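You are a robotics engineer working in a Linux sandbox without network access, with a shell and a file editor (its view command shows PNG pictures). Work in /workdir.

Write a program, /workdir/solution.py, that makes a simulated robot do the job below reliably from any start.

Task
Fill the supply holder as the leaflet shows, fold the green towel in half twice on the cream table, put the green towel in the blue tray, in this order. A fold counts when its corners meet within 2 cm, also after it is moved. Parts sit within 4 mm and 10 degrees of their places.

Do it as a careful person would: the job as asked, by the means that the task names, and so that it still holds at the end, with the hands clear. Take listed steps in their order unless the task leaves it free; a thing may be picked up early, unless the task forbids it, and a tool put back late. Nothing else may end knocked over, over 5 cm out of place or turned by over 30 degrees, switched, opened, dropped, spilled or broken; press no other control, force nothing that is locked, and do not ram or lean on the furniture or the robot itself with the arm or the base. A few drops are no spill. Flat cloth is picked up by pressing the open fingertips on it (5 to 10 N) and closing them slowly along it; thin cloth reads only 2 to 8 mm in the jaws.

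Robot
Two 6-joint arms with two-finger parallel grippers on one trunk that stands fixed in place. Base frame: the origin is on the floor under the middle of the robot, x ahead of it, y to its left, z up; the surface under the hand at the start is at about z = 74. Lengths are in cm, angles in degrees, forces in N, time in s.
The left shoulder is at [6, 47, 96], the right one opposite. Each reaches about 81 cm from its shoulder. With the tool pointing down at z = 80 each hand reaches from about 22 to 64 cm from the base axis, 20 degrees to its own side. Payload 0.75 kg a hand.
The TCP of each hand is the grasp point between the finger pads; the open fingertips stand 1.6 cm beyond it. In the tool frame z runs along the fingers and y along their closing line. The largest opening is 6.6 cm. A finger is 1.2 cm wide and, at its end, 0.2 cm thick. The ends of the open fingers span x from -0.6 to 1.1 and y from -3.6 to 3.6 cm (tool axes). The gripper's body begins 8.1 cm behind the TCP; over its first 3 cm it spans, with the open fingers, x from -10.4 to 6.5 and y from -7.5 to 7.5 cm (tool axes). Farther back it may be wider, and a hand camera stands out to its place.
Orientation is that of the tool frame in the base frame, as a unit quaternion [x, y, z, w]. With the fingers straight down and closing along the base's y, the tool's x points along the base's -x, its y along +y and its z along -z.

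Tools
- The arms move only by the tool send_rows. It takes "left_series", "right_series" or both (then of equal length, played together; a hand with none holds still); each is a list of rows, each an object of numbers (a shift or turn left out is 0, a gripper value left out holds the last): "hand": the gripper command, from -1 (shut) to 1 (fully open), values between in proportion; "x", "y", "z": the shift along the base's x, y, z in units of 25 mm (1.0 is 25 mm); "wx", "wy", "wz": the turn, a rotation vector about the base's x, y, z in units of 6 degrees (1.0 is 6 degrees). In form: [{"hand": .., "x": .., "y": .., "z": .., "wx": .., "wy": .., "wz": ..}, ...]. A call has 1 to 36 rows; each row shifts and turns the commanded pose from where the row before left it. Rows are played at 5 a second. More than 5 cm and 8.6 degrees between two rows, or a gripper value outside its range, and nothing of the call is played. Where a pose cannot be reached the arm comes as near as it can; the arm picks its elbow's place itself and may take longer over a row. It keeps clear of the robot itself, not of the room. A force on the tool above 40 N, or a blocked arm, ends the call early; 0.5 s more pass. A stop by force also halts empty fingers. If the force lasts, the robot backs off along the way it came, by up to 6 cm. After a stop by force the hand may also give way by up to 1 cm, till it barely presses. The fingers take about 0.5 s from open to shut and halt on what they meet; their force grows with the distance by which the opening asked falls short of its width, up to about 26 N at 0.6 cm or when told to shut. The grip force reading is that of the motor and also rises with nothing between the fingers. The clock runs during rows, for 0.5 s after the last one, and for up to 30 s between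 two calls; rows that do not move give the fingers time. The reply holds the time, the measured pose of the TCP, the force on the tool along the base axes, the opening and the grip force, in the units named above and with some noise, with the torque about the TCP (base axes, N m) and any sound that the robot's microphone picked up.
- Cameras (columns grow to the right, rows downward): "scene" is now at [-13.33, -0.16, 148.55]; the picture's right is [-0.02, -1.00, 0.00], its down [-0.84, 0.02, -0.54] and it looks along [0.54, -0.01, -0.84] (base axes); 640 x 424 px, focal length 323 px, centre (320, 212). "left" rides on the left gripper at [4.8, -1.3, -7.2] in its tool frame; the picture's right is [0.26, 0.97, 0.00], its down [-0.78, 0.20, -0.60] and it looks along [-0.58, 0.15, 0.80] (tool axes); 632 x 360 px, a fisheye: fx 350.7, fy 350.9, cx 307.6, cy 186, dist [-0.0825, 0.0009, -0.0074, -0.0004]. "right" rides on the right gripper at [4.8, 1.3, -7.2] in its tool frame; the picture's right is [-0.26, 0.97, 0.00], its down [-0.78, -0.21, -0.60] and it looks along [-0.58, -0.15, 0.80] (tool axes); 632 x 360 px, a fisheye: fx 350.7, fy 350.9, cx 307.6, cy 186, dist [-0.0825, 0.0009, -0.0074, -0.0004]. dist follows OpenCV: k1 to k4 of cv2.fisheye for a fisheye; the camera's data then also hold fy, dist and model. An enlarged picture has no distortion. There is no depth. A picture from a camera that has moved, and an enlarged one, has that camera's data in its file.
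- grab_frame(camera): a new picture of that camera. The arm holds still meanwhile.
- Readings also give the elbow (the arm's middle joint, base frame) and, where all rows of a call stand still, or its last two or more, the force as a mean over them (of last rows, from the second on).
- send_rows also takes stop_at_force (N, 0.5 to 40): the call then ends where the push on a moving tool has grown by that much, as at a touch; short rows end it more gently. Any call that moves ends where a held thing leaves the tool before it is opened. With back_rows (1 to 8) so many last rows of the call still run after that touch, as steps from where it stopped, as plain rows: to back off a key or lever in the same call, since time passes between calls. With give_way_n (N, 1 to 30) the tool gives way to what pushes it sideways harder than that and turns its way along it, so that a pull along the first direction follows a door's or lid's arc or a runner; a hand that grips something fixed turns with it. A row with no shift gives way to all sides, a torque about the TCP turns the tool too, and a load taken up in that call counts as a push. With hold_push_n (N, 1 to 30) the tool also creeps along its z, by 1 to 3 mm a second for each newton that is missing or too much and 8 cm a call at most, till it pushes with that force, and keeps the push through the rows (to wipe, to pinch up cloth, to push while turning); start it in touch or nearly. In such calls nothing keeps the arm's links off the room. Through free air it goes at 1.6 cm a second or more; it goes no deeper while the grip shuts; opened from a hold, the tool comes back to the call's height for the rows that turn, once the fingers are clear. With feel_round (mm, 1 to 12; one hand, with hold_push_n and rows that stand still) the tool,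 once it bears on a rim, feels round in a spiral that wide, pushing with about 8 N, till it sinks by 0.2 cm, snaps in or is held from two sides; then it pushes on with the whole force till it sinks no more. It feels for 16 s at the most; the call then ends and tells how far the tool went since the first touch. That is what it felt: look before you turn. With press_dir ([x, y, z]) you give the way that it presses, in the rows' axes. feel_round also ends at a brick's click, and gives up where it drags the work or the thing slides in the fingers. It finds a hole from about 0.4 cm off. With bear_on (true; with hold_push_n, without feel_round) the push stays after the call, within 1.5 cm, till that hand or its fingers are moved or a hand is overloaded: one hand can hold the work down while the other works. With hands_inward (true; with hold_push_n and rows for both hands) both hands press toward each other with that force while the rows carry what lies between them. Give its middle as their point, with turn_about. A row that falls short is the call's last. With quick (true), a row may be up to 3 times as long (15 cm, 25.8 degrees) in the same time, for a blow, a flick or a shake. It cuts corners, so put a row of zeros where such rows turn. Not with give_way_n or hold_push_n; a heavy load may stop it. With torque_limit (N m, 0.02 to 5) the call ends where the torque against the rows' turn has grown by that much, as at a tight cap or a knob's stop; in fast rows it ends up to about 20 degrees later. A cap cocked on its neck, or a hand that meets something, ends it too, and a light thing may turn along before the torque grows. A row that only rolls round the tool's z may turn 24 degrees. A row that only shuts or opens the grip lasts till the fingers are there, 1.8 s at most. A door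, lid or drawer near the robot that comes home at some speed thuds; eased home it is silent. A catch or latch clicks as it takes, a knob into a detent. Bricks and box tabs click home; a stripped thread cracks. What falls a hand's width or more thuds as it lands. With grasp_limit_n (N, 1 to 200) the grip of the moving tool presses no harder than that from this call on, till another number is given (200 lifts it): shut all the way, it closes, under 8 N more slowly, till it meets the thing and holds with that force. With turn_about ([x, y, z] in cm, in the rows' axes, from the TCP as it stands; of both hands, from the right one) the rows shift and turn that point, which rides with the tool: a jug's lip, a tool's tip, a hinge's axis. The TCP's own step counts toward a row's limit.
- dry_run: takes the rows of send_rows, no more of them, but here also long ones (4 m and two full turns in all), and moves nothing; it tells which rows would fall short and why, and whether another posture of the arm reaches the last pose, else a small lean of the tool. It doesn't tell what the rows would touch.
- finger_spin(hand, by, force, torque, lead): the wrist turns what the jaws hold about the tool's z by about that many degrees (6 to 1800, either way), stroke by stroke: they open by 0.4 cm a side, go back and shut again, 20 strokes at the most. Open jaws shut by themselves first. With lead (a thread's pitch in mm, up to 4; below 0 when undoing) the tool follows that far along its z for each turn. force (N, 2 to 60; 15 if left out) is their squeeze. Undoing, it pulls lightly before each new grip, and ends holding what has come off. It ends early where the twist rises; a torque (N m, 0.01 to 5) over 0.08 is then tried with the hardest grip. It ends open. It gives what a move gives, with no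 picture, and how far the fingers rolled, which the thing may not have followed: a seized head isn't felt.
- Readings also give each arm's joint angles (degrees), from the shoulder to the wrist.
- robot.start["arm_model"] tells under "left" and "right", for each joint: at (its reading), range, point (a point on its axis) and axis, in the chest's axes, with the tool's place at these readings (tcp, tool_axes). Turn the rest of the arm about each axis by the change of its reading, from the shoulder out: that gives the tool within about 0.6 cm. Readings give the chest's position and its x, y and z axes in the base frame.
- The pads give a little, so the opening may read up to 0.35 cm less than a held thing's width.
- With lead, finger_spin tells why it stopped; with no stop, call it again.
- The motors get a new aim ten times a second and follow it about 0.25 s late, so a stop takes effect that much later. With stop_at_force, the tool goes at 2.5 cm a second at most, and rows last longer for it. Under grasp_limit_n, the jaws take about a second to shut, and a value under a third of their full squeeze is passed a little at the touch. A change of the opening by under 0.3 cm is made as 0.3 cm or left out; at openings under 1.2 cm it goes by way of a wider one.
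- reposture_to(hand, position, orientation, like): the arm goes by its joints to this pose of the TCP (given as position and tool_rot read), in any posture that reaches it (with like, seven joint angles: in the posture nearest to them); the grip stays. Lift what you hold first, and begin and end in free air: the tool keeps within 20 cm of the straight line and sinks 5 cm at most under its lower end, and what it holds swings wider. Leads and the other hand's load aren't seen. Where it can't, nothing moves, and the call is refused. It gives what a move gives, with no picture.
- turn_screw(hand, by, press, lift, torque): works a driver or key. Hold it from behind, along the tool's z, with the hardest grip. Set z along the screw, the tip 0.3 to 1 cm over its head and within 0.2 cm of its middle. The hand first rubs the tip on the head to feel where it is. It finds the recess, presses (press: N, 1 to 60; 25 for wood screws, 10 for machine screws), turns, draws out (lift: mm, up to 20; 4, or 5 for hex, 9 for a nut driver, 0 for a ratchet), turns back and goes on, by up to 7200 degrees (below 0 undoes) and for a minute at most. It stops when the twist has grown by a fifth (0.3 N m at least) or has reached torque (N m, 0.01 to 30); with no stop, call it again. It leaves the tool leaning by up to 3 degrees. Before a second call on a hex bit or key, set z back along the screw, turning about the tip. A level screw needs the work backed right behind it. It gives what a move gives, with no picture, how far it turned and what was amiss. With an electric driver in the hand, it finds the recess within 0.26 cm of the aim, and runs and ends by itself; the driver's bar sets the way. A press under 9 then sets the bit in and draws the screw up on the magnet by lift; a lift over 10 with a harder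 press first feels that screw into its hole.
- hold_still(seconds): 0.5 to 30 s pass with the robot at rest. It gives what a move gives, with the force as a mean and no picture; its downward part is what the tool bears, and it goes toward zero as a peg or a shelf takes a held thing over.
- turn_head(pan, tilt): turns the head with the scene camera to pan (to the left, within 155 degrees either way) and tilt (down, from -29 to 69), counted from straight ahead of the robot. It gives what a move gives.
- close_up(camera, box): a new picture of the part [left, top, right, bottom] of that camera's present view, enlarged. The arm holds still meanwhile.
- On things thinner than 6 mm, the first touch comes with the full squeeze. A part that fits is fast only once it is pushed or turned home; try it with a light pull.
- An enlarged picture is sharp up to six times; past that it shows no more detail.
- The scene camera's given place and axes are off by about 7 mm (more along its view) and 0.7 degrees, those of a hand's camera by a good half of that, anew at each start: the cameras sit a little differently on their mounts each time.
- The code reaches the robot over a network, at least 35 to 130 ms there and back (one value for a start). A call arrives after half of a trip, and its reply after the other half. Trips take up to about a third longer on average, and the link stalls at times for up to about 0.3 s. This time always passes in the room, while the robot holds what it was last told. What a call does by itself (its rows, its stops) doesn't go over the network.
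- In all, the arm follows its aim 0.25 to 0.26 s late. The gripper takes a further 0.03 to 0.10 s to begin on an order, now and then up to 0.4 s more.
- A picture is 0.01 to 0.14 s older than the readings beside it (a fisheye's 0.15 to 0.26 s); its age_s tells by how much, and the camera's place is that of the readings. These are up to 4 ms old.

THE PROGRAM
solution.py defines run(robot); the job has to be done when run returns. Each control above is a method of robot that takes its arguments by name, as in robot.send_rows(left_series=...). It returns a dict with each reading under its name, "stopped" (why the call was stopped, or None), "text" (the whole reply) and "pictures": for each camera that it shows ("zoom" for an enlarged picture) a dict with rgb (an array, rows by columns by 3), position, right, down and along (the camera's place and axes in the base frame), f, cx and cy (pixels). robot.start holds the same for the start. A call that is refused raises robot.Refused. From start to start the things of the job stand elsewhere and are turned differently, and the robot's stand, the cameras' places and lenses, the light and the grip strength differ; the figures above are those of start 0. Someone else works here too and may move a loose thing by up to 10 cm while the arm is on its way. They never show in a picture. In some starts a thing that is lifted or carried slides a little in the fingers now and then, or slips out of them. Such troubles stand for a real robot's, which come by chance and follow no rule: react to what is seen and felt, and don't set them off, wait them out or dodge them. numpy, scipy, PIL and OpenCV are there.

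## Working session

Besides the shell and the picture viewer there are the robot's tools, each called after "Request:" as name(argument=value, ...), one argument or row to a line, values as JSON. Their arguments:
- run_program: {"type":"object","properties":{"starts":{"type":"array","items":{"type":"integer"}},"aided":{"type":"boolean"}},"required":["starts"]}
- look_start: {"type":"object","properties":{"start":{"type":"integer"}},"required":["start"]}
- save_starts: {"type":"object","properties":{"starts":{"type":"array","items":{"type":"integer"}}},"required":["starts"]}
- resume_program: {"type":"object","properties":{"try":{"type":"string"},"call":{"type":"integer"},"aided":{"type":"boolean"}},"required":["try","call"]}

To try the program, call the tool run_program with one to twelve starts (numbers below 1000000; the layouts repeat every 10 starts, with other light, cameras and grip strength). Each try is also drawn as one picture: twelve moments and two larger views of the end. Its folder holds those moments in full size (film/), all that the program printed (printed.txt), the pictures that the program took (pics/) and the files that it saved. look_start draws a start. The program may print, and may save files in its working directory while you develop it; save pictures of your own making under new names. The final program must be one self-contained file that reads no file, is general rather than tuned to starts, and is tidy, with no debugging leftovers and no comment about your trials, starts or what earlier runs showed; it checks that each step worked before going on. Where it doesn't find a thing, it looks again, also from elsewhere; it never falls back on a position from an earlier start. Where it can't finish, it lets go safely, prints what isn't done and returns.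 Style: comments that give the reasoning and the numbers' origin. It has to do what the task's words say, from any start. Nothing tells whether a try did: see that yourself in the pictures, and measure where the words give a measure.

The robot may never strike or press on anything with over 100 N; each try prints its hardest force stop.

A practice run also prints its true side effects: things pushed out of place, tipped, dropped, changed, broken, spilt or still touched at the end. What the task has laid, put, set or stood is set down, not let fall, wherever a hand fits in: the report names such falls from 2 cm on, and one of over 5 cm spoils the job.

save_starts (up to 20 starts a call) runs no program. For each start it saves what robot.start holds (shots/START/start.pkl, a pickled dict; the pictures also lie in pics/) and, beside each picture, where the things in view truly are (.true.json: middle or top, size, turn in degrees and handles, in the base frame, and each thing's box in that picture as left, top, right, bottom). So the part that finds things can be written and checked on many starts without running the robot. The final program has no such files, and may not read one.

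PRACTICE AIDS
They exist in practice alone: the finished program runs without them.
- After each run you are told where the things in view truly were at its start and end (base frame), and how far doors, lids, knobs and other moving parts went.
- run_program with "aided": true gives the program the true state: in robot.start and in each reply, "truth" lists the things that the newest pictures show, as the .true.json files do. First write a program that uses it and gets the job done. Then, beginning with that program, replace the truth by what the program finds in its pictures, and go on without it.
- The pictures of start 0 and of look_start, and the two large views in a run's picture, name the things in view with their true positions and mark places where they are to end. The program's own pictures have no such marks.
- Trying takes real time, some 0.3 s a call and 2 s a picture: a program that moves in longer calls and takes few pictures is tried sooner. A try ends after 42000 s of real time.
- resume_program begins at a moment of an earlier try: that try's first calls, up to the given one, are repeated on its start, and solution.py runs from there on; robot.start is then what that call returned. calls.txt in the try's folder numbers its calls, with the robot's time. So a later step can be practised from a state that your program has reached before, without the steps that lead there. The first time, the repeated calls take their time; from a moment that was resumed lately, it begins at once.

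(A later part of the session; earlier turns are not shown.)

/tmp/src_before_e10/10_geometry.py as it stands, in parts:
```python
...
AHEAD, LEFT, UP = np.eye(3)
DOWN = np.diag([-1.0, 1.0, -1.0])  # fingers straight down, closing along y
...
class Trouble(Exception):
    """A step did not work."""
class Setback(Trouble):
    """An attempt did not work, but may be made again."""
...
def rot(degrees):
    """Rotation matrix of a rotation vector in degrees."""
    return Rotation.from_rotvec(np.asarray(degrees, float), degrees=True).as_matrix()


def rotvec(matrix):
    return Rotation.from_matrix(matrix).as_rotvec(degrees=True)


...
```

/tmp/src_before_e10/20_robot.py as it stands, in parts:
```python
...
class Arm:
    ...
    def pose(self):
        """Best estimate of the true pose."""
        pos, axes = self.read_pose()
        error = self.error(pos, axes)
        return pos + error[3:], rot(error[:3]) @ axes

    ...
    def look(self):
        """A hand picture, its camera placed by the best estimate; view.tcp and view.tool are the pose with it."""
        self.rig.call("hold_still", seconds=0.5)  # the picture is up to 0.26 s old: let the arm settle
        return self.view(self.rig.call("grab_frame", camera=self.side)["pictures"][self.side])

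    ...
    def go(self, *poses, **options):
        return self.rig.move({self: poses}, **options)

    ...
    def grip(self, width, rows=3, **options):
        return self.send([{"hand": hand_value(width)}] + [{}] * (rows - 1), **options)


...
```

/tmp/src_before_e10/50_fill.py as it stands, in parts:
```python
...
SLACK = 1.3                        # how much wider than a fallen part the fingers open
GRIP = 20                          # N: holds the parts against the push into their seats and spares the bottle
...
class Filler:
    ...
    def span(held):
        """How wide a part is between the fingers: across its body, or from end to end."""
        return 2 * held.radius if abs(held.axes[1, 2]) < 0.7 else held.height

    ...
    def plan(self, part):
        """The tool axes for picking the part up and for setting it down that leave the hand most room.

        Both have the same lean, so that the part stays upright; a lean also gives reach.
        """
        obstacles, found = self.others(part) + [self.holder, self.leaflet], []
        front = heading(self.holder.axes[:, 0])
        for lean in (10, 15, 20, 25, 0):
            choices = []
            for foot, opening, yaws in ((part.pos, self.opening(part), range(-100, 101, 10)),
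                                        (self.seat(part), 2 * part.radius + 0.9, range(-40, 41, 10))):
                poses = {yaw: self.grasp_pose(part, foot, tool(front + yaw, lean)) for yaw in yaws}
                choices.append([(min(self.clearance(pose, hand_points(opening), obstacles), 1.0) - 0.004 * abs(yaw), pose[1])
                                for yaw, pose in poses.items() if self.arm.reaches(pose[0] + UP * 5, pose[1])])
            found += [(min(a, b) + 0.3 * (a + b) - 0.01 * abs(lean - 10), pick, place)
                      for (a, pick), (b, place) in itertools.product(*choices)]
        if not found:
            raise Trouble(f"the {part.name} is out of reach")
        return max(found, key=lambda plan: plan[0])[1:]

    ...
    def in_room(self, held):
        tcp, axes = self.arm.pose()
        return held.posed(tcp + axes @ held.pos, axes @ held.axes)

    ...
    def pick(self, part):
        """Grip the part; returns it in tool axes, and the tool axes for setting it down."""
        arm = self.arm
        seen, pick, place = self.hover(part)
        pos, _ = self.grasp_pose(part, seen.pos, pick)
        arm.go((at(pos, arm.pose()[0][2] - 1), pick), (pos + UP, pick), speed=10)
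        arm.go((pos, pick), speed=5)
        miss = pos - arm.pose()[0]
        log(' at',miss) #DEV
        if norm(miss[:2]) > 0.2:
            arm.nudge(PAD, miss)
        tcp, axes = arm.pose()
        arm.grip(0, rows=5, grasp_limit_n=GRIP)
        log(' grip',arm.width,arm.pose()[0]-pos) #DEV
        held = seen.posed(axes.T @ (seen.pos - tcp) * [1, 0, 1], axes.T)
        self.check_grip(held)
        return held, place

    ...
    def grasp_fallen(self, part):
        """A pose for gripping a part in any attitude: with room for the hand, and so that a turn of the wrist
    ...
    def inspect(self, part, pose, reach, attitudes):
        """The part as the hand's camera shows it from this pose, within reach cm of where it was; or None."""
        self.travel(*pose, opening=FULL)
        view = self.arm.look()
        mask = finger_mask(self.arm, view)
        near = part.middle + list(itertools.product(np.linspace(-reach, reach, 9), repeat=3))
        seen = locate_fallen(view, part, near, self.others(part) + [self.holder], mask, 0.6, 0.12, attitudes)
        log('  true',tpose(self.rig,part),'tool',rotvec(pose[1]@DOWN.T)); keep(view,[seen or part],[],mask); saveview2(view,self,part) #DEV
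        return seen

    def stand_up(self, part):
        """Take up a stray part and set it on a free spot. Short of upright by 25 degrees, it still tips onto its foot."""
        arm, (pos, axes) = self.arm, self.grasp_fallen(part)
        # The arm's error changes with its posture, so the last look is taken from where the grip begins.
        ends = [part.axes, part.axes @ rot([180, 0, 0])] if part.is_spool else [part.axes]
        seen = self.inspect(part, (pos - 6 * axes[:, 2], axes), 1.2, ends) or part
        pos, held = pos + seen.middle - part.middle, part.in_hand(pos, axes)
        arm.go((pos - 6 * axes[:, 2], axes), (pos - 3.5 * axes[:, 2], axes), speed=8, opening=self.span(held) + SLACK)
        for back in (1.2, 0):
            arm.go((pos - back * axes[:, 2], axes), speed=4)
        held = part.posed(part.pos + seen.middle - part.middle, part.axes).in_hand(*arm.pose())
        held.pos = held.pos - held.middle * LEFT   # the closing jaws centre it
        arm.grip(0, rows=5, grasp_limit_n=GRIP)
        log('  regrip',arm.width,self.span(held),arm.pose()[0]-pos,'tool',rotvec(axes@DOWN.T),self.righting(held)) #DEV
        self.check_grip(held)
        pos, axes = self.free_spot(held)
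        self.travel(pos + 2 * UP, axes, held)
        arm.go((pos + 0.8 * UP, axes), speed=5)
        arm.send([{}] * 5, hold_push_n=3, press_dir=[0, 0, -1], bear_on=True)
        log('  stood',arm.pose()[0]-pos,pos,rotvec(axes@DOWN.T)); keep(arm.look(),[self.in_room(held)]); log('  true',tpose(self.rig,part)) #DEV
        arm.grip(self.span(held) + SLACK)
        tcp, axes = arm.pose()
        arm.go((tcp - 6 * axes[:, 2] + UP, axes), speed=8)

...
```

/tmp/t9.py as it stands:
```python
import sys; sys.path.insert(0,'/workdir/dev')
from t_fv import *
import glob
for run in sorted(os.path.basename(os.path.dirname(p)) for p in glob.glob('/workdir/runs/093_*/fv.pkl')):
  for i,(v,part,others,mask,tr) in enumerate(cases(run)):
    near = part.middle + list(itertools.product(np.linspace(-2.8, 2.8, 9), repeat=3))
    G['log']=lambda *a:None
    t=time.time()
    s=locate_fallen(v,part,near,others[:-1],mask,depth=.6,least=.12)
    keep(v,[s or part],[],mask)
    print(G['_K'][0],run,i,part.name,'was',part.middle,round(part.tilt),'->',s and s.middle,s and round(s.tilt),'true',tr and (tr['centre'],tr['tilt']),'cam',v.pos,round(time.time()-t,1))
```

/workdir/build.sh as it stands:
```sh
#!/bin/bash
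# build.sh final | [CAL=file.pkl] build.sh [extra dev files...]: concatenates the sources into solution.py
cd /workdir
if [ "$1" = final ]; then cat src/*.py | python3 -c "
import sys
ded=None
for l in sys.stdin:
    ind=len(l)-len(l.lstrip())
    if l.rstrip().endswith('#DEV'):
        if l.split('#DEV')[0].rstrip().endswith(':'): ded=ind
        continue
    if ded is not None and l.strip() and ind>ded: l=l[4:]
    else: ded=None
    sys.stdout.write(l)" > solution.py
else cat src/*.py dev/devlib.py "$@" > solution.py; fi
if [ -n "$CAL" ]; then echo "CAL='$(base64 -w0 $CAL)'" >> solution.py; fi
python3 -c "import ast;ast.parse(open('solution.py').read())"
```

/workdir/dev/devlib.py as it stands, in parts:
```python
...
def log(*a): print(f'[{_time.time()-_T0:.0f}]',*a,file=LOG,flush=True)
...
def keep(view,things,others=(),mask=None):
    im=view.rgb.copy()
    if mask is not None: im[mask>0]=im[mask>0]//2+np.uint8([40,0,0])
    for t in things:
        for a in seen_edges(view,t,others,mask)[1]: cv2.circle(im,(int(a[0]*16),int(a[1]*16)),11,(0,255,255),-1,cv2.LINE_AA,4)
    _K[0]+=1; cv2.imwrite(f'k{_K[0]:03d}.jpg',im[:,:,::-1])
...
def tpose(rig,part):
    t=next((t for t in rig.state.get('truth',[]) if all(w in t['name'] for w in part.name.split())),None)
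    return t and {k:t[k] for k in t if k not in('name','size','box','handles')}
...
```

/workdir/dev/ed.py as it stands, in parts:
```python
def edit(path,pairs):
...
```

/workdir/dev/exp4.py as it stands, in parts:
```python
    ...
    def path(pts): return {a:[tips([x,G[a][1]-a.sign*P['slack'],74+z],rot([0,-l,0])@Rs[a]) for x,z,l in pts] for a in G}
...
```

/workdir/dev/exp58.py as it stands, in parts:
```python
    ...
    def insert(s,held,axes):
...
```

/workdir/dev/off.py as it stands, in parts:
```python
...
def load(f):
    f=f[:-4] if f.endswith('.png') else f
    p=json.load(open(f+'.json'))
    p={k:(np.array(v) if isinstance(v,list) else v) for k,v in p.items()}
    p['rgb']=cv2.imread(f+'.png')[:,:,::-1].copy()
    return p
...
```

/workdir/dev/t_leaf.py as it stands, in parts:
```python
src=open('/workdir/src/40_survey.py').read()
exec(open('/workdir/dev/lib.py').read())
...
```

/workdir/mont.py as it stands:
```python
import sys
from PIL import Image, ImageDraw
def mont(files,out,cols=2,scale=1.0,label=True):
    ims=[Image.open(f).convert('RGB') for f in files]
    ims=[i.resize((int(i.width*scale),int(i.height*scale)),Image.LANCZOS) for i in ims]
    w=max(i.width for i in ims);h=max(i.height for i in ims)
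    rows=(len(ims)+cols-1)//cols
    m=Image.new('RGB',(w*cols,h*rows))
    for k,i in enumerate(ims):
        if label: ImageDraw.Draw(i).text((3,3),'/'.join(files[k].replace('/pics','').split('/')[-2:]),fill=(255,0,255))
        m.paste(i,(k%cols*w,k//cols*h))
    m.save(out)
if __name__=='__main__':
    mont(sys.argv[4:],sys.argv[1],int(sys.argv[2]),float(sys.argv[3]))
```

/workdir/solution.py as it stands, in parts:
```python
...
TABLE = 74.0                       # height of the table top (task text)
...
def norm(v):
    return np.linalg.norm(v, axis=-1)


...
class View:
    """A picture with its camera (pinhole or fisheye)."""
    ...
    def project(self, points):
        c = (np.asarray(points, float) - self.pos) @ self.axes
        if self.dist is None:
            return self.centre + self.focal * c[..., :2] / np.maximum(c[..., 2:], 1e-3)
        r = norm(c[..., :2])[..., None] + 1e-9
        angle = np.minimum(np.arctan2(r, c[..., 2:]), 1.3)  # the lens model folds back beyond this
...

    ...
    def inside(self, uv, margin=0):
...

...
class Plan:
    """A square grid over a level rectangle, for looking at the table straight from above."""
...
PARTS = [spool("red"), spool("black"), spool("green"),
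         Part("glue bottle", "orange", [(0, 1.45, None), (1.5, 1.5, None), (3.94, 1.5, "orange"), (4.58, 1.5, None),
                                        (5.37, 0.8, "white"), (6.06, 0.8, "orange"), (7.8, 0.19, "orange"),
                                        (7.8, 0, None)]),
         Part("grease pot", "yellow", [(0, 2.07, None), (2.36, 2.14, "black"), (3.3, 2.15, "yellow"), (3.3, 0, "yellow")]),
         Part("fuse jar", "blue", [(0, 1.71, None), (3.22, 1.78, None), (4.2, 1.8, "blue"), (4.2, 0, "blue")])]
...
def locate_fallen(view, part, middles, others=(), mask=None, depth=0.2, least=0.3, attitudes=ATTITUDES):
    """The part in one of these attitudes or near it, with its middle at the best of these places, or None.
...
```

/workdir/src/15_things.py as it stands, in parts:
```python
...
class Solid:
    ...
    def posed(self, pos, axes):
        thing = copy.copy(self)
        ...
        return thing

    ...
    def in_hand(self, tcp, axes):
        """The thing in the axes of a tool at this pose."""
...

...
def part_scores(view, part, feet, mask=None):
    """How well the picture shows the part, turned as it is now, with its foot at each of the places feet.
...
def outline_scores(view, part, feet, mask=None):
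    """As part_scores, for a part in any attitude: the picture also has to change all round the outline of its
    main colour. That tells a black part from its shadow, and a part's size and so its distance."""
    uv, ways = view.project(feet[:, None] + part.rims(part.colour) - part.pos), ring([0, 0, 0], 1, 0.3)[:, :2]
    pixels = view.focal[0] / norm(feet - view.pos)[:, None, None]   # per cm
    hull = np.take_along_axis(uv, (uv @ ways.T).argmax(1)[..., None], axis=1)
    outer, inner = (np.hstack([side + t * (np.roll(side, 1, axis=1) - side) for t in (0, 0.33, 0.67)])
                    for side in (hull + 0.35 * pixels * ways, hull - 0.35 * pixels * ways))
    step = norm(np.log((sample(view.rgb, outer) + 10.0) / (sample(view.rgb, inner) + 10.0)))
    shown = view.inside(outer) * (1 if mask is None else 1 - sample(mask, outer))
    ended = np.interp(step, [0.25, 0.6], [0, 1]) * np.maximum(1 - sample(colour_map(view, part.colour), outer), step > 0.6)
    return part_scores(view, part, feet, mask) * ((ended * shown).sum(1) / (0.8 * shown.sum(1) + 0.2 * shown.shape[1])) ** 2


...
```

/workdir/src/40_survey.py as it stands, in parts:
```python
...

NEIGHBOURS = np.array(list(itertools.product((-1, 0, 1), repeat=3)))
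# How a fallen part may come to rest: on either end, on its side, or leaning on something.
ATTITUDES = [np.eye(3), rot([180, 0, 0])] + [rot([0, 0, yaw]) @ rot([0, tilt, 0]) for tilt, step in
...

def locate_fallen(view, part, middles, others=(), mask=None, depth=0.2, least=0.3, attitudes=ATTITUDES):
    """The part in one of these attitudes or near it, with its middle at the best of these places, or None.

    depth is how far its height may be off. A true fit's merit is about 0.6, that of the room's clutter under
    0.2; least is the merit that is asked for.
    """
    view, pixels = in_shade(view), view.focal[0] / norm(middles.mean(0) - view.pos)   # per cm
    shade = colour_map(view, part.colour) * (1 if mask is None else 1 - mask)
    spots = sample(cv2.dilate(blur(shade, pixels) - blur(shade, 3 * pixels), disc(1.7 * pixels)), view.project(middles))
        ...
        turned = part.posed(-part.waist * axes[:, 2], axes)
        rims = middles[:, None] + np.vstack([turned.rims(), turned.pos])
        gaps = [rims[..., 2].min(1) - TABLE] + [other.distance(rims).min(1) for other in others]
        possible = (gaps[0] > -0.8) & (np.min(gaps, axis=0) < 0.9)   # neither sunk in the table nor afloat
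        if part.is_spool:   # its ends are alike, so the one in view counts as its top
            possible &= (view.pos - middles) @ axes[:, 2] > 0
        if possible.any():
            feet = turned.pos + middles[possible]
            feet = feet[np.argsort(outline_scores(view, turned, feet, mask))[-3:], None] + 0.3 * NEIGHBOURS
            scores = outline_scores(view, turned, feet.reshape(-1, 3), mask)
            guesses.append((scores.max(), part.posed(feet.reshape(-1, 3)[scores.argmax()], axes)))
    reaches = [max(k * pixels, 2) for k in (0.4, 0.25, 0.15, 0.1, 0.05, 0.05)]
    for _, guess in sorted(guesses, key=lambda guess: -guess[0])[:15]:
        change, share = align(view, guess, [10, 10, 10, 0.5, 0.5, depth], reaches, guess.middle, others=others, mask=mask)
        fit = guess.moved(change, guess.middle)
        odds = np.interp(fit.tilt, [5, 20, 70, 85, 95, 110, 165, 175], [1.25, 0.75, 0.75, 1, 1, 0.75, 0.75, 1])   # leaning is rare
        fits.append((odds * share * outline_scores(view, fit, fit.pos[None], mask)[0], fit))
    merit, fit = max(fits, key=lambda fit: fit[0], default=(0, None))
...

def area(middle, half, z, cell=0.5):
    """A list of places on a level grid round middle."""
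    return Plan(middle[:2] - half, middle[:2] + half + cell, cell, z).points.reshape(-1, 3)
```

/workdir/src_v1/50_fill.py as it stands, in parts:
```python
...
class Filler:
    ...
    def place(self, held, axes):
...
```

```bash
cd /workdir && cat /tmp/src_before_e10/*.py dev/devlib.py > /tmp/old_sol.py && cat > /tmp/t11.py <<'E'
import sys,json,glob,os,pickle,numpy as np
from PIL import Image
which=sys.argv[1]
os.makedirs('/tmp/mock_'+which,exist_ok=True); src=open('/tmp/old_sol.py' if which=='old' else '/workdir/solution.py').read(); os.chdir('/tmp/mock_'+which)
G={'__name__':'sol'}; exec(compile(src,'solution.py','exec'),G); globals().update({k:v for k,v in G.items() if not k.startswith('__')})
last=[None]
def lg(*a): last[0]=a
G['log']=lg
out={}
for run in sorted(glob.glob('/workdir/runs/093_*')):
    js=sorted(glob.glob(run+'/pics/*_zoom.json')); ds=[json.load(open(j)) for j in js]
    first=[i for i,j in enumerate(js) if int(os.path.basename(j)[:3])<13][-1]
    # the wide one is the last but one before the first move
    key=lambda d:(round(d['f']),round(d['cx']),round(d['cy']))
    from collections import Counter
    cand=[i for i in range(first-1,first+1)]
    cnt=Counter(key(d) for d in ds); k=max((key(ds[i]) for i in cand),key=lambda k:cnt[k])
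    prev=None
    for j,d in zip(js,ds):
        if key(d)!=k: continue
        d['rgb']=np.array(Image.open(j[:-5]+'.png').convert('RGB')); v=View(d)
        g=Plan([28,18],[75,60],0.5,TABLE+2.3).points.reshape(-1,3); g=g[v.inside(v.project(g))]
        for p in PARTS:
            f=locate_fallen(v,p,g,least=0)
            out[(j[14:-5],p.name)]=(f.middle,f.tilt,[float(x[0]) for x in last[0][4]]) if f else None
pickle.dump(out,open(f'/tmp/scene_{which}.pkl','wb'))
E
(OMP_NUM_THREADS=1 python3 /tmp/t11.py old & OMP_NUM_THREADS=1 python3 /tmp/t11.py new; wait) 2>&1 | tail; cat > /tmp/t12.py <<'E'
import pickle,numpy as np
np.set_printoptions(precision=1,suppress=True)
a,b=(pickle.load(open(f'/tmp/scene_{w}.pkl','rb')) for w in('old','new'))
print(len(a)); up=[]
for k in a:
    x,y=a[k],b[k]
    if x and y and x[1]<10 and y[1]<10 and np.linalg.norm(x[0]-y[0])<.5 and min(x[2][0],y[2][0])>.5: up.append((k[1],x[2][0],y[2][0])); continue
    f=lambda x:x and f'{x[0]} t{x[1]:.0f} m{x[2][0]:.2f}'
    print(k[0][9:].replace('/pics',''),k[1][:5],f(x),'|',f(y))
for n in sorted({u[0] for u in up}): print(n,np.percentile([u[1:] for u in up if u[0]==n],[0,50],axis=0).round(2).tolist())
E
python3 /tmp/t12.py
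```

```text
336
402/010_zoom fuse  [34.8 55.6 76. ] t1 m1.01 | [34.4 55.1 76.5] t1 m0.98
402/081_zoom fuse  [34.8 55.6 76. ] t1 m0.99 | [34.5 55.1 76.5] t1 m1.00
402/157_zoom red s [64.7 44.9 76. ] t1 m1.06 | [64.1 44.5 76.6] t1 m1.13
402/157_zoom glue  [58.9 44.4 76.3] t80 m0.35 | [58.7 45.4 76. ] t84 m0.24
402/188_zoom fuse  [34.8 55.6 76. ] t1 m0.97 | [34.5 55.1 76.5] t1 m1.02
402/253_zoom red s [64.8 44.8 76. ] t1 m1.02 | [64.2 44.5 76.6] t1 m1.00
402/253_zoom glue  [58.  46.  76.6] t99 m0.49 | [58.6 46.4 76. ] t98 m0.23
402/253_zoom fuse  [73.8 21.8 76. ] t120 m0.31 | [73.1 21.6 76.6] t121 m0.09
402/265_zoom red s [64.8 44.8 76. ] t1 m1.02 | [64.2 44.5 76.6] t1 m0.96
402/265_zoom glue  [58.  46.  76.6] t99 m0.48 | [57.6 46.2 76.6] t90 m0.18
402/265_zoom fuse  [73.8 21.8 76. ] t120 m0.31 | [73.2 21.5 76.6] t120 m0.13
402/276_zoom glue  [58.3 46.1 76.3] t99 m0.51 | [58.6 46.4 76. ] t99 m0.25
402/276_zoom fuse  [73.8 21.7 76.1] t119 m0.29 | [28.3 36.7 76.3] t91 m0.11
402/288_zoom glue  [58.3 46.1 76.4] t99 m0.51 | [58.6 46.4 76. ] t99 m0.24
402/288_zoom fuse  [73.8 21.8 76. ] t120 m0.30 | [28.  36.7 76. ] t89 m0.13
402/300_zoom glue  [58.  46.  76.6] t99 m0.51 | [58.6 46.3 76. ] t99 m0.26
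402/300_zoom fuse  [73.8 21.8 76. ] t121 m0.31 | [73.1 21.5 76.6] t120 m0.13
402/312_zoom glue  [58.  46.  76.6] t99 m0.49 | [57.6 46.2 76.6] t91 m0.18
402/312_zoom fuse  [73.8 21.7 76. ] t119 m0.28 | [27.7 36.5 76.6] t89 m0.10
404/059_zoom red s [70.2 60.  76.6] t66 m0.12 | [67.8 59.8 76.3] t93 m0.01
405/110_zoom black [44.3 28.8 75.9] t2 m0.51 | [43.9 28.5 76.5] t1 m0.42
405/284_zoom fuse  [33.4 27.1 76. ] t34 m0.63 | [32.4 26.7 75.9] t1 m0.83
406/010_zoom green [37.8 50.7 76.5] t1 m1.10 | [38.2 51.1 75.9] t0 m1.12
406/010_zoom greas [71.7 21.1 76.3] t59 m0.31 | [27.6 43.4 76. ] t36 m0.22
406/104_zoom red s [54.6 44.8 76. ] t0 m0.76 | [54.3 44.6 76.3] t0 m0.43
406/104_zoom green [52.9 41.6 76. ] t10 m0.43 | [52.9 41.6 76. ] t10 m0.41
406/104_zoom greas [27.7 43.4 76. ] t37 m0.37 | [27.7 43.4 76. ] t37 m0.25
406/111_zoom red s [54.6 44.8 76. ] t0 m0.72 | [54.3 44.6 76.3] t0 m0.46
406/111_zoom green [52.9 41.6 76. ] t8 m0.48 | [52.9 41.6 76. ] t8 m0.46
406/111_zoom greas [27.7 43.4 76. ] t36 m0.46 | [27.7 43.4 76. ] t36 m0.30
406/118_zoom red s [54.6 44.8 76. ] t0 m0.73 | [54.3 44.6 76.3] t0 m0.43
406/118_zoom green [53.  41.6 76. ] t9 m0.48 | [53.  41.6 76. ] t9 m0.46
406/118_zoom greas [27.7 43.4 76. ] t37 m0.43 | [27.7 43.4 76. ] t36 m0.27
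406/130_zoom red s [54.6 44.8 76. ] t0 m0.75 | [54.3 44.6 76.3] t0 m0.44
406/130_zoom green [52.9 41.6 76. ] t8 m0.46 | [52.9 41.6 76. ] t8 m0.45
406/130_zoom greas [27.7 43.4 76. ] t36 m0.40 | [27.7 43.4 76. ] t36 m0.25
406/137_zoom red s [54.5 44.8 76. ] t0 m0.75 | [54.3 44.6 76.3] t0 m0.45
406/137_zoom green [52.9 41.6 76. ] t9 m0.48 | [52.9 41.6 76. ] t9 m0.46
406/137_zoom greas [27.7 43.4 76. ] t36 m0.34 | [27.6 43.4 76. ] t36 m0.22
406/144_zoom red s [54.6 44.8 76. ] t0 m0.76 | [54.3 44.6 76.3] t0 m0.46
406/144_zoom green [52.9 41.6 76. ] t9 m0.48 | [52.6 41.5 76. ] t11 m0.33
406/144_zoom greas [27.7 43.4 76. ] t37 m0.41 | [27.7 43.4 76. ] t37 m0.27
408/109_zoom green [59.1 31.6 76. ] t66 m0.55 | [59.1 31.6 76. ] t66 m0.55
408/187_zoom glue  [41.7 29.1 76.1] t89 m0.58 | [41.5 29.  76.3] t91 m0.48
408/216_zoom glue  [41.6 29.  76.3] t91 m0.55 | [41.5 29.  76.3] t91 m0.48
408/249_zoom green [59.4 28.5 76.1] t1 m1.12 | [58.9 28.2 76.6] t1 m1.13
408/249_zoom glue  [45.7 39.8 76.6] t89 m0.75 | [45.7 39.8 76.6] t89 m0.66
408/256_zoom glue  [45.7 39.8 76.6] t90 m0.78 | [46.2 40.1 76.1] t90 m0.65
409/154_zoom glue  [40.6 35.  76.6] t91 m0.63 | [40.6 35.  76.6] t90 m0.36
409/184_zoom glue  [40.  36.7 76. ] t1 m0.97 | [39.6 36.4 76.6] t1 m0.81
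410/079_zoom black [63.1 37.8 76.3] t90 m0.76 | [63.1 37.8 76.3] t91 m0.77
410/079_zoom glue  [50.2 52.7 76. ] t1 m0.96 | [49.7 52.3 76.6] t1 m0.85
410/112_zoom black [40.9 56.  76.6] t90 m0.73 | [41.3 56.4 76. ] t90 m0.77
410/112_zoom glue  [50.2 52.7 76. ] t1 m0.96 | [49.7 52.3 76.6] t1 m0.85
410/119_zoom black [40.9 56.  76.6] t90 m0.72 | [40.9 56.  76.6] t90 m0.76
410/283_zoom glue  [52.9 45.7 76.6] t1 m0.68 | [53.4 46.1 76. ] t1 m0.38
413/081_zoom black [64.8 40.9 76. ] t89 m0.58 | [64.2 40.6 76.6] t90 m0.58
413/114_zoom black [38.  36.1 76.1] t90 m0.68 | [37.7 35.8 76.6] t90 m0.67
413/121_zoom black [38.  36.1 76.1] t90 m0.67 | [37.7 35.8 76.6] t90 m0.73
413/244_zoom greas [52.6 29.4 76.3] t88 m0.74 | [52.9 29.6 76. ] t87 m0.48
black spool [[0.8, 0.63], [1.07, 1.1]]
fuse jar [[0.86, 0.86], [0.97, 0.97]]
glue bottle [[0.8, 0.65], [0.96, 0.78]]
grease pot [[0.55, 0.55], [0.92, 0.9]]
green spool [[0.83, 0.51], [1.03, 1.03]]
red spool [[0.87, 0.63], [1.09, 1.06]]
```

```bash
cd /workdir && python3 - <<'E'
import sys; sys.path.insert(0,'/workdir/dev')
from ed import edit
edit('/workdir/src/15_things.py',[
('''    return part_scores(view, part, feet, mask) * ((ended * shown).sum(1) / (0.8 * shown.sum(1) + 0.2 * shown.shape[1])) ** 2
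''','''    return part_scores(view, part, feet, mask) * (ended * shown).sum(1) / (0.8 * shown.sum(1) + 0.2 * shown.shape[1])
''')])
E
./build.sh dev/exp58.py; (OMP_NUM_THREADS=1 python3 /tmp/t9.py | cut -c1-130 > /tmp/t9.out & OMP_NUM_THREADS=1 python3 /tmp/t11.py new; wait); cat /tmp/t9.out | grep -v "402 [2-6]"; python3 /tmp/t12.py | grep -v "406/1[1-4]\|402/\(276\|288\|300\|312\)"
```

```text
1 093_start402 0 glue bottle was [57.65 44.68 76.61] 90 -> [56.41 42.75 77.34] 70 true ([55.8, 41.1, 77.8], 70) cam [55.88 49.02 9
2 093_start402 1 glue bottle was [56.38 43.02 77.69] 71 -> [56.32 43.04 77.71] 71 true ([55.8, 41.1, 77.8], 70) cam [54.47 42.53 9
8 093_start405 0 black spool was [56.65 31.07 76.27] 1 -> [56.64 31.02 76.36] 0 true ([57.2, 32.3, 76.3], 180) cam [49.39 30.82 89
9 093_start405 1 black spool was [54.26 28.96 78.59] 89 -> [55.61 30.3  77.07] 4 true ([57.2, 32.3, 76.3], 180) cam [47.96 16.1  8
10 093_start405 2 grease pot was [52.08 27.84 76.64] 5 -> [51.74 27.02 76.99] 24 true None cam [48.11 31.91 90.5 ] 2.8
11 093_start405 3 grease pot was [51.74 27.02 76.99] 24 -> [51.56 27.42 76.99] 9 true None cam [46.91 27.87 90.79] 2.8
12 093_start406 0 green spool was [52.88 41.77 75.99] 6 -> [51.51 41.24 77.22] 23 true ([50.7, 39.6, 77.3], 22) cam [56.42 42.17 8
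13 093_start408 0 green spool was [58.64 31.28 76.31] 67 -> [57.52 30.53 77.48] 67 true ([56.8, 31.3, 77.4], 67) cam [50.15 34.07 
14 093_start408 1 green spool was [57.52 30.53 77.48] 67 -> [57.38 30.28 77.77] 78 true ([56.8, 31.3, 77.4], 67) cam [46.04 38.77 
15 093_start408 2 glue bottle was [40.94 28.81 76.6 ] 87 -> None None true ([42.4, 29.3, 75.5], 90) cam [26.56 31.35 81.99] 2.6
16 093_start408 3 glue bottle was [38.7  26.53 79.  ] 88 -> [41.61 29.09 75.71] 91 true ([42.4, 29.3, 75.5], 90) cam [38.72 28.66 
17 093_start408 4 glue bottle was [40.94 28.8  76.6 ] 88 -> None None true ([42.4, 29.3, 75.5], 90) cam [26.54 31.15 81.97] 2.8
18 093_start408 5 glue bottle was [40.33 27.63 77.27] 89 -> [43.25 29.83 75.23] 88 true ([42.4, 29.3, 75.5], 90) cam [31.4  17.07 
19 093_start408 6 glue bottle was [45.89 39.65 76.3 ] 89 -> [46.47 39.59 75.8 ] 90 true ([44.8, 40.7, 75.5], 90) cam [32.07 41.12 
20 093_start408 7 glue bottle was [46.39 39.6  75.83] 90 -> [46.37 39.5  75.84] 90 true ([44.8, 40.7, 75.5], 90) cam [32.39 40.89 
21 093_start409 0 glue bottle was [41.16 35.36 76.02] 91 -> [41.27 35.41 75.42] 90 true ([43.1, 34.9, 75.5], 90) cam [41.59 31.58 
22 093_start409 1 glue bottle was [41.27 35.41 75.4 ] 91 -> [41.33 35.4  75.15] 89 true ([43.1, 34.9, 75.5], 90) cam [41.33 33.95 
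23 093_start410 0 black spool was [63.25 37.78 75.96] 90 -> [62.91 37.4  76.25] 88 true ([63.1, 35.9, 76.1], 90) cam [52.29 39.06 
24 093_start410 1 black spool was [62.1  37.64 76.76] 89 -> [62.69 37.44 76.34] 91 true ([63.1, 35.9, 76.1], 90) cam [52.57 38.89 
25 093_start410 2 black spool was [41.23 56.21 75.99] 90 -> [40.59 55.8  76.04] 90 true ([41.7, 54.6, 76.2], 90) cam [39.53 56.23 
26 093_start410 3 black spool was [41.03 56.24 78.26] 86 -> [40.67 55.97 76.  ] 90 true ([41.7, 54.6, 76.2], 90) cam [39.35 51.12 
27 093_start410 4 fuse jar was [51.75 42.04 76.6 ] 1 -> [50.12 40.99 78.08] 3 true ([50.7, 39.7, 78.1], 0) cam [48.8  48.88 89.08]
28 093_start410 5 fuse jar was [50.11 40.92 78.03] 1 -> [50.3  40.88 78.03] 11 true ([50.7, 39.7, 78.1], 0) cam [48.05 45.07 91.93
29 093_start413 0 black spool was [64.24 40.37 76.24] 90 -> [64.15 40.33 76.23] 89 true ([64.0, 40.1, 76.2], 90) cam [53.54 39.54 
30 093_start413 1 black spool was [63.95 40.84 76.24] 87 -> [64.23 40.63 76.41] 90 true ([64.0, 40.1, 76.2], 90) cam [54.1  36.8  
31 093_start413 2 black spool was [37.62 35.53 76.58] 90 -> [37.53 35.33 76.09] 90 true ([37.9, 35.3, 76.2], 90) cam [36.27 30.36 
32 093_start413 3 black spool was [37.53 35.33 76.09] 90 -> [37.52 35.31 76.06] 90 true ([37.9, 35.3, 76.2], 90) cam [36.12 29.68 
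33 093_start413 4 grease pot was [52.68 29.28 76.02] 88 -> [55.1  27.52 75.74] 90 true ([51.8, 28.7, 76.9], 89) cam [53.02 23.08 8
34 093_start413 5 grease pot was [51.47 29.38 76.84] 89 -> [53.73 28.06 76.12] 90 true ([51.8, 28.7, 76.9], 89) cam [51.87 20.67 8
336
402/010_zoom fuse  [34.8 55.6 76. ] t1 m1.01 | [34.4 55.1 76.5] t1 m0.98
402/081_zoom fuse  [34.8 55.6 76. ] t1 m0.99 | [34.5 55.1 76.5] t1 m1.00
402/157_zoom red s [64.7 44.9 76. ] t1 m1.06 | [64.1 44.5 76.6] t1 m1.14
402/157_zoom glue  [58.9 44.4 76.3] t80 m0.35 | [58.3 44.  76.3] t76 m0.31
402/188_zoom fuse  [34.8 55.6 76. ] t1 m0.97 | [34.5 55.1 76.5] t1 m1.02
402/253_zoom red s [64.8 44.8 76. ] t1 m1.02 | [64.2 44.5 76.6] t1 m1.03
402/253_zoom glue  [58.  46.  76.6] t99 m0.49 | [58.6 46.3 76. ] t98 m0.34
402/253_zoom fuse  [73.8 21.8 76. ] t120 m0.31 | [73.1 21.6 76.6] t121 m0.16
402/265_zoom red s [64.8 44.8 76. ] t1 m1.02 | [64.2 44.5 76.6] t1 m0.99
402/265_zoom glue  [58.  46.  76.6] t99 m0.48 | [58.  46.  76.6] t99 m0.38
402/265_zoom fuse  [73.8 21.8 76. ] t120 m0.31 | [73.2 21.5 76.6] t120 m0.22
404/059_zoom red s [70.2 60.  76.6] t66 m0.12 | [67.2 59.9 76.6] t98 m0.03
405/110_zoom black [44.3 28.8 75.9] t2 m0.51 | [43.9 28.7 76.2] t3 m0.48
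405/284_zoom fuse  [33.4 27.1 76. ] t34 m0.63 | [32.4 26.7 75.9] t1 m0.83
406/010_zoom green [37.8 50.7 76.5] t1 m1.10 | [38.2 51.1 75.9] t0 m1.12
406/010_zoom greas [71.7 21.1 76.3] t59 m0.31 | [27.6 43.4 76. ] t36 m0.27
406/104_zoom green [52.9 41.6 76. ] t10 m0.43 | [52.9 41.6 76. ] t10 m0.42
406/104_zoom greas [27.7 43.4 76. ] t37 m0.37 | [27.7 43.4 76. ] t37 m0.30
408/109_zoom green [59.1 31.6 76. ] t66 m0.55 | [59.1 31.6 76. ] t66 m0.55
408/187_zoom glue  [41.7 29.1 76.1] t89 m0.58 | [41.5 29.  76.3] t91 m0.52
408/216_zoom glue  [41.6 29.  76.3] t91 m0.55 | [41.5 29.  76.3] t91 m0.52
408/249_zoom green [59.4 28.5 76.1] t1 m1.12 | [58.9 28.2 76.6] t1 m1.13
408/249_zoom glue  [45.7 39.8 76.6] t89 m0.75 | [46.2 40.1 76.1] t90 m0.68
408/256_zoom glue  [45.7 39.8 76.6] t90 m0.78 | [46.2 40.1 76.1] t90 m0.70
409/154_zoom glue  [40.6 35.  76.6] t91 m0.63 | [40.6 35.  76.6] t90 m0.47
409/184_zoom glue  [40.  36.7 76. ] t1 m0.97 | [39.6 36.4 76.6] t1 m0.90
410/079_zoom black [63.1 37.8 76.3] t90 m0.76 | [63.1 37.8 76.3] t91 m0.78
410/079_zoom glue  [50.2 52.7 76. ] t1 m0.96 | [49.7 52.3 76.6] t1 m0.93
410/112_zoom black [40.9 56.  76.6] t90 m0.73 | [41.3 56.4 76. ] t90 m0.79
410/112_zoom glue  [50.2 52.7 76. ] t1 m0.96 | [49.7 52.3 76.6] t1 m0.89
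410/119_zoom black [40.9 56.  76.6] t90 m0.72 | [40.9 56.  76.6] t90 m0.76
410/283_zoom glue  [52.9 45.7 76.6] t1 m0.68 | [53.4 46.1 76. ] t1 m0.49
413/081_zoom black [64.8 40.9 76. ] t89 m0.58 | [64.2 40.6 76.6] t90 m0.65
413/114_zoom black [38.  36.1 76.1] t90 m0.68 | [37.7 35.8 76.6] t90 m0.73
413/121_zoom black [38.  36.1 76.1] t90 m0.67 | [37.7 35.8 76.6] t90 m0.76
413/244_zoom greas [52.6 29.4 76.3] t88 m0.74 | [52.9 29.6 76. ] t87 m0.61
black spool [[0.8, 0.74], [1.07, 1.1]]
fuse jar [[0.86, 0.86], [0.97, 0.97]]
glue bottle [[0.8, 0.77], [0.96, 0.88]]
grease pot [[0.55, 0.55], [0.92, 0.9]]
green spool [[0.83, 0.67], [1.03, 1.03]]
red spool [[0.72, 0.55], [1.08, 1.07]]
```

```bash
cd /workdir && sed -n 1,14p runs/093_start406/log.txt | cut -c1-200; python3 mont.py /tmp/m1.jpg 2 1 runs/093_start406/pics/010_zoom.png runs/093_start406/pics/104_zoom.png
```

```text
[0] VAR {'green spool': np.str_('move'), 'glue bottle': np.str_('rim'), 'grease pot': np.str_('move')}
[17]   fallen red spool 169 [np.float64(0.98), np.float64(0.7), np.float64(0.66)] [(np.float64(1.13), [-0.0, -0.0, 1.0]), (np.float64(0.25), [-0.4, -0.7, -0.6]), (np.float64(0.21), [-0.7, -0.4, -0.6])
[17] red spool [34.57 42.49 74.  ] 0
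[19]   fallen black spool 362 [np.float64(0.98), np.float64(0.69), np.float64(0.68)] [(np.float64(1.11), [-0.0, -0.0, 1.0]), (np.float64(0.39), [0.0, -0.3, 1.0]), (np.float64(0.26), [-0.3, 0.2, 0.9])]
[19] black spool [39.92 31.63 74.  ] 0
[22]   fallen green spool 222 [np.float64(0.98), np.float64(0.72), np.float64(0.69)] [(np.float64(1.14), [0.0, 0.0, 1.0]), (np.float64(0.26), [-0.2, 0.3, 0.9]), (np.float64(0.21), [0.2, -1.0, -0.0])] 
[22] green spool [38.47 51.5  74.  ] 1
[27]   fallen glue bottle 198 [np.float64(0.99), np.float64(0.79), np.float64(0.71)] [(np.float64(1.04), [0.0, 0.0, 1.0]), (np.float64(0.23), [0.3, 1.0, -0.0]), (np.float64(0.21), [-0.7, -0.7, 0.0])] 
[27] glue bottle [31.21 35.28 74.  ] 1
[32]   fallen grease pot 138 [np.float64(0.97), np.float64(0.84), np.float64(0.71)] [(np.float64(0.95), [-0.0, -0.0, 1.0]), (np.float64(0.3), [-0.3, -0.4, 0.9]), (np.float64(0.25), [0.0, -0.4, 0.9])] 
[32] grease pot [26.96 42.98 74.  ] 1
[35]   fallen fuse jar 180 [np.float64(1.0), np.float64(1.0), np.float64(1.0)] [(np.float64(0.99), [0.0, -0.0, 1.0]), (np.float64(0.5), [-0.4, -0.4, 0.8]), (np.float64(0.46), [-0.6, -0.8, 0.1])] [27.4
[35] fuse jar [27.36 53.19 74.  ] 0
[35] TRUE [] set()
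```

View /tmp/m1.jpg

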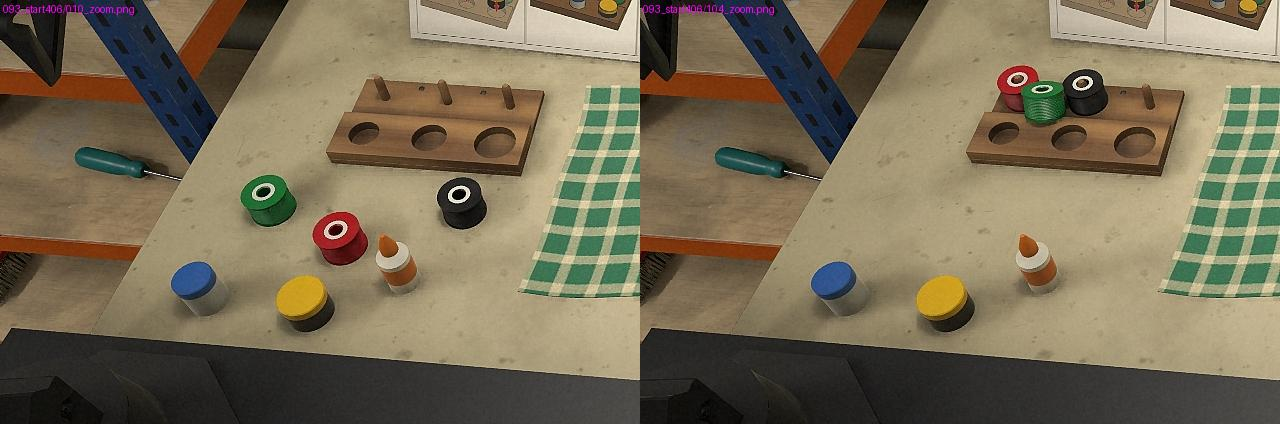

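```bash
cd /workdir && cat > /tmp/e12.py <<'E'
import sys; sys.path.insert(0,'/workdir/dev')
from ed import edit
edit('/workdir/src/15_things.py',[
('''    return part_scores(view, part, feet, mask) * (ended * shown).sum(1) / (0.8 * shown.sum(1) + 0.2 * shown.shape[1])
''','''    share = (ended * shown).sum(1) / (0.8 * shown.sum(1) + 0.2 * shown.shape[1])
    return part_scores(view, part, feet, mask) * share ** 1.5
''')])
edit('/workdir/src/40_survey.py',[
('depth=0.2, least=0.3,','depth=0.2, least=0.25,'),
('''NEIGHBOURS = np.array(list(itertools.product((-1, 0, 1), repeat=3)))
# How''','''# How'''),
('''            feet = feet[np.argsort(outline_scores(view, turned, feet, mask))[-3:], None] + 0.3 * NEIGHBOURS
''','''            feet = feet[np.argsort(outline_scores(view, turned, feet, mask))[-3:], None] + cube(0.3, 3)
'''),
('''def area(middle''','''def cube(half, count):
    """A list of offsets on a cubic grid, count along each side."""
    return np.array(list(itertools.product(np.linspace(-half, half, count), repeat=3)))


def area(middle''')])
edit('/workdir/src/50_fill.py',[
('''        near = part.middle + list(itertools.product(np.linspace(-reach, reach, 9), repeat=3))
        seen = locate_fallen(view, part, near, self''','''        seen = locate_fallen(view, part, part.middle + cube(reach, 9), self'''),
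(('''        arm, (pos, axes) = self.arm, self.grasp_fallen(part)''','''        arm.grip(0, rows=5, grasp_limit_n=GRIP)
        log('  regrip\''''),'''        arm, (pos, axes) = self.arm, self.grasp_fallen(part)
        opening = self.span(part.in_hand(pos, axes)) + SLACK
        # The arm's error changes with its posture, so a last look from where the grip begins corrects the place.
        attitudes = [part.axes, part.axes @ rot([180, 0, 0])] if part.is_spool else [part.axes]
        shift = (self.inspect(part, (pos - 6 * axes[:, 2], axes), 1.2, attitudes) or part).middle - part.middle
        pos, part = pos + shift, part.posed(part.pos + shift, part.axes)
        arm.go((pos - 6 * axes[:, 2], axes), (pos - 3.5 * axes[:, 2], axes), speed=8, opening=opening)
        for back in (1.2, 0):
            arm.go((pos - back * axes[:, 2], axes), speed=4)
        held = part.in_hand(*arm.pose())
        held.pos = held.pos - held.middle * LEFT   # the closing jaws centre it
'''),
('''rotvec(axes@DOWN.T)); keep(arm.look(),[self.in_room(held)]); log('  true',tpose(self.rig,part)) #DEV
        arm.grip(self.span(held) + SLACK)''','''rotvec(axes@DOWN.T)); keep(arm.look(),[self.in_room(held)]); log('  true',tpose(self.rig,part)) #DEV
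        arm.grip(opening)'''),
('''            raise Trouble(f"the {part.name} is out of reach")
        return max(found''','''            raise Setback(f"the {part.name} is out of reach")
        return max(found'''),
])
E
python3 /tmp/e12.py && ./build.sh dev/exp58.py && python3 dev/lint.py; python3 dev/mock.py | tail -3; cat dev/mock2.py; python3 /tmp/t9.py | cut -c1-130 | grep "glue\|pot"; cat dev/rs.sh
```

```text
undefined {'CAL'}
unused ['st', 'fold_err', 'tpart', 'loadcal', 'saveview', 'after', 'cloth_only', 'rel']
self? set()
All done.
mock ok, calls 155
src=open('/workdir/dev/mock.py').read(); exec(src[:src.index("real=G[")]); import time
globals().update({k:v for k,v in G.items() if not k.startswith('__')}); G['log']=print; G['keep']=G['saveview2']=lambda *a:None
G['Arm'].rows=lambda self,steps:[G['row'](s) for s in steps]
for k,mid,ax in ((1,[60.5,30.5,77.0],[0,-90,0]),(0,[62.6,41.4,76.2],[0,-90,0]),(3,[40,40,75.5],[90,0,0]),(4,[40,30,76.15],[0,90,0]),(5,[42,45,76.1],[180,0,0]),(3,[42,40,75.5],[0,90,0]),(3,[42,40,75.5],[0,-90,0])):
    r=Robot(); rig=Rig(r); rig.aim_head(0,55); rig.park(); holder=Holder([49,36,74]); leaf=Leaflet(np.array([68.,20,74]),np.array([68.,0,74]))
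    f=Filler(rig,holder,leaf,{},25); f.spots=[np.array(p,float) for p in ([35,40,74],[40,30,74],[42,48,74])]
    p=PARTS[k]; R=rot(ax); p=p.posed(np.array(mid)-p.waist*R[:,2],R); G['locate_fallen']=lambda *a,**k:p
    Filler.check_grip=lambda *a:None; t=time.time(); print('---',p.name,ax)
    try: f.stand_up(f.inspect(p))
    except Setback as e: print('SETBACK',e)
    print(time.time()-t)
1 093_start402 0 glue bottle was [57.65 44.68 76.61] 90 -> [56.41 42.7  77.31] 68 true ([55.8, 41.1, 77.8], 70) cam [55.88 49.02 9
2 093_start402 1 glue bottle was [56.38 43.02 77.69] 71 -> [56.32 43.04 77.71] 71 true ([55.8, 41.1, 77.8], 70) cam [54.47 42.53 9
10 093_start405 2 grease pot was [52.08 27.84 76.64] 5 -> [51.74 27.02 76.99] 24 true None cam [48.11 31.91 90.5 ] 3.0
11 093_start405 3 grease pot was [51.74 27.02 76.99] 24 -> [51.56 27.42 76.99] 9 true None cam [46.91 27.87 90.79] 3.2
15 093_start408 2 glue bottle was [40.94 28.81 76.6 ] 87 -> None None true ([42.4, 29.3, 75.5], 90) cam [26.56 31.35 81.99] 3.1
16 093_start408 3 glue bottle was [38.7  26.53 79.  ] 88 -> [41.61 29.09 75.71] 91 true ([42.4, 29.3, 75.5], 90) cam [38.72 28.66 
17 093_start408 4 glue bottle was [40.94 28.8  76.6 ] 88 -> None None true ([42.4, 29.3, 75.5], 90) cam [26.54 31.15 81.97] 3.3
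18 093_start408 5 glue bottle was [40.33 27.63 77.27] 89 -> [43.25 29.83 75.23] 88 true ([42.4, 29.3, 75.5], 90) cam [31.4  17.07 
19 093_start408 6 glue bottle was [45.89 39.65 76.3 ] 89 -> [46.47 39.59 75.8 ] 90 true ([44.8, 40.7, 75.5], 90) cam [32.07 41.12 
20 093_start408 7 glue bottle was [46.39 39.6  75.83] 90 -> [46.37 39.5  75.84] 90 true ([44.8, 40.7, 75.5], 90) cam [32.39 40.89 
21 093_start409 0 glue bottle was [41.16 35.36 76.02] 91 -> [41.33 35.48 75.12] 89 true ([43.1, 34.9, 75.5], 90) cam [41.59 31.58 
22 093_start409 1 glue bottle was [41.27 35.41 75.4 ] 91 -> [41.33 35.4  75.15] 89 true ([43.1, 34.9, 75.5], 90) cam [41.33 33.95 
33 093_start413 4 grease pot was [52.68 29.28 76.02] 88 -> [51.42 29.42 76.78] 90 true ([51.8, 28.7, 76.9], 89) cam [53.02 23.08 8
34 093_start413 5 grease pot was [51.47 29.38 76.84] 89 -> [53.73 28.06 76.12] 90 true ([51.8, 28.7, 76.9], 89) cam [51.87 20.67 8
#!/bin/bash
# rescue summary of run folders
for r in "$@"; do echo "#### $r"; python3 - $r/log.txt <<'P'
import sys,re
last=''
for l in open(sys.argv[1]):
    l=re.sub(r'^\[\d+\] ','',l.rstrip()); l=re.sub(r"np\.\w+64|'|, 'foot_top_z': \[[^\]]*\]",'',l); l=re.sub(r' +',' ',l)
    if l.startswith(' fallen'): last=l; continue
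    if l.startswith(' true') and last: print(last[:150]); last=''
    if re.match(r'\w+ \w+ (\[|None)',l) and not l.startswith('CHECK') and not re.search(r'\] \d$',l): print(l,'|',last[last.find('[('):][:130] if last else ''); last=''; continue
    if l.startswith(('INJ','SETB','TRUE','TROU',' true',' regrip',' stood',' RETRY','VAR')) or 'seen None' in l: print(l[:200])
P
done
```

```bash
cd /workdir && sed -i 's/f.stand_up(f.inspect(p))/f.stand_up(p)/' dev/mock2.py && python3 dev/mock2.py 2>&1 | tail -30 | cut -c1-160
```

```text
  true None tool [ 0. 30.  0.]
  regrip 0.6 4.3 [0. 0. 0.] tool [ 0. 30.  0.] (np.int64(50), np.float64(9.999999999999902))
 travel 5.2 [-0. -0.  0.] None
  stood [ 0.  -0.   0.8] [39.57 29.84 76.53] [  8.72 -49.48  18.71]
  true None
0.22313404083251953
--- fuse jar [180, 0, 0]
 travel 7.2 [-0.  0.  0.] None
  true None tool [-6.98 39.59 19.18]
  regrip 0.6 3.6 [0. 0. 0.] tool [-6.98 39.59 19.18] (np.int64(50), np.float64(90.00000000000001))
 travel 5.1 [-0.  0.  0.] None
  stood [0.  0.  0.8] [39.57 29.84 76.33] [  8.72 -49.48  18.71]
  true None
0.8513565063476562
--- glue bottle [0, 90, 0]
 travel 7.8 [ 0.  0. -0.] None
  true None tool [ 0. 20.  0.]
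  regrip 0.6 3.0 [0. 0. 0.] tool [ 0. 20.  0.] (np.int64(50), np.float64(19.999999999999975))
 travel 5.6 [0. 0. 0.] None
  stood [0.  0.  0.8] [39.57 29.84 77.76] [  8.72 -49.48  18.71]
  true None
0.19672036170959473
--- glue bottle [0, -90, 0]
 travel 5.4 [0. 0. 0.] None
  true None tool [  0. -55.   0.]
  regrip 0.6 3.0 [0. 0. 0.] tool [  0. -55.   0.] (np.int64(-35), np.float64(0.0))
 travel 5.5 [0. 0. 0.] None
  stood [0.  0.  0.8] [35.5 40.  77.4] [ 0. 35.  0.]
  true None
0.20734071731567383
```

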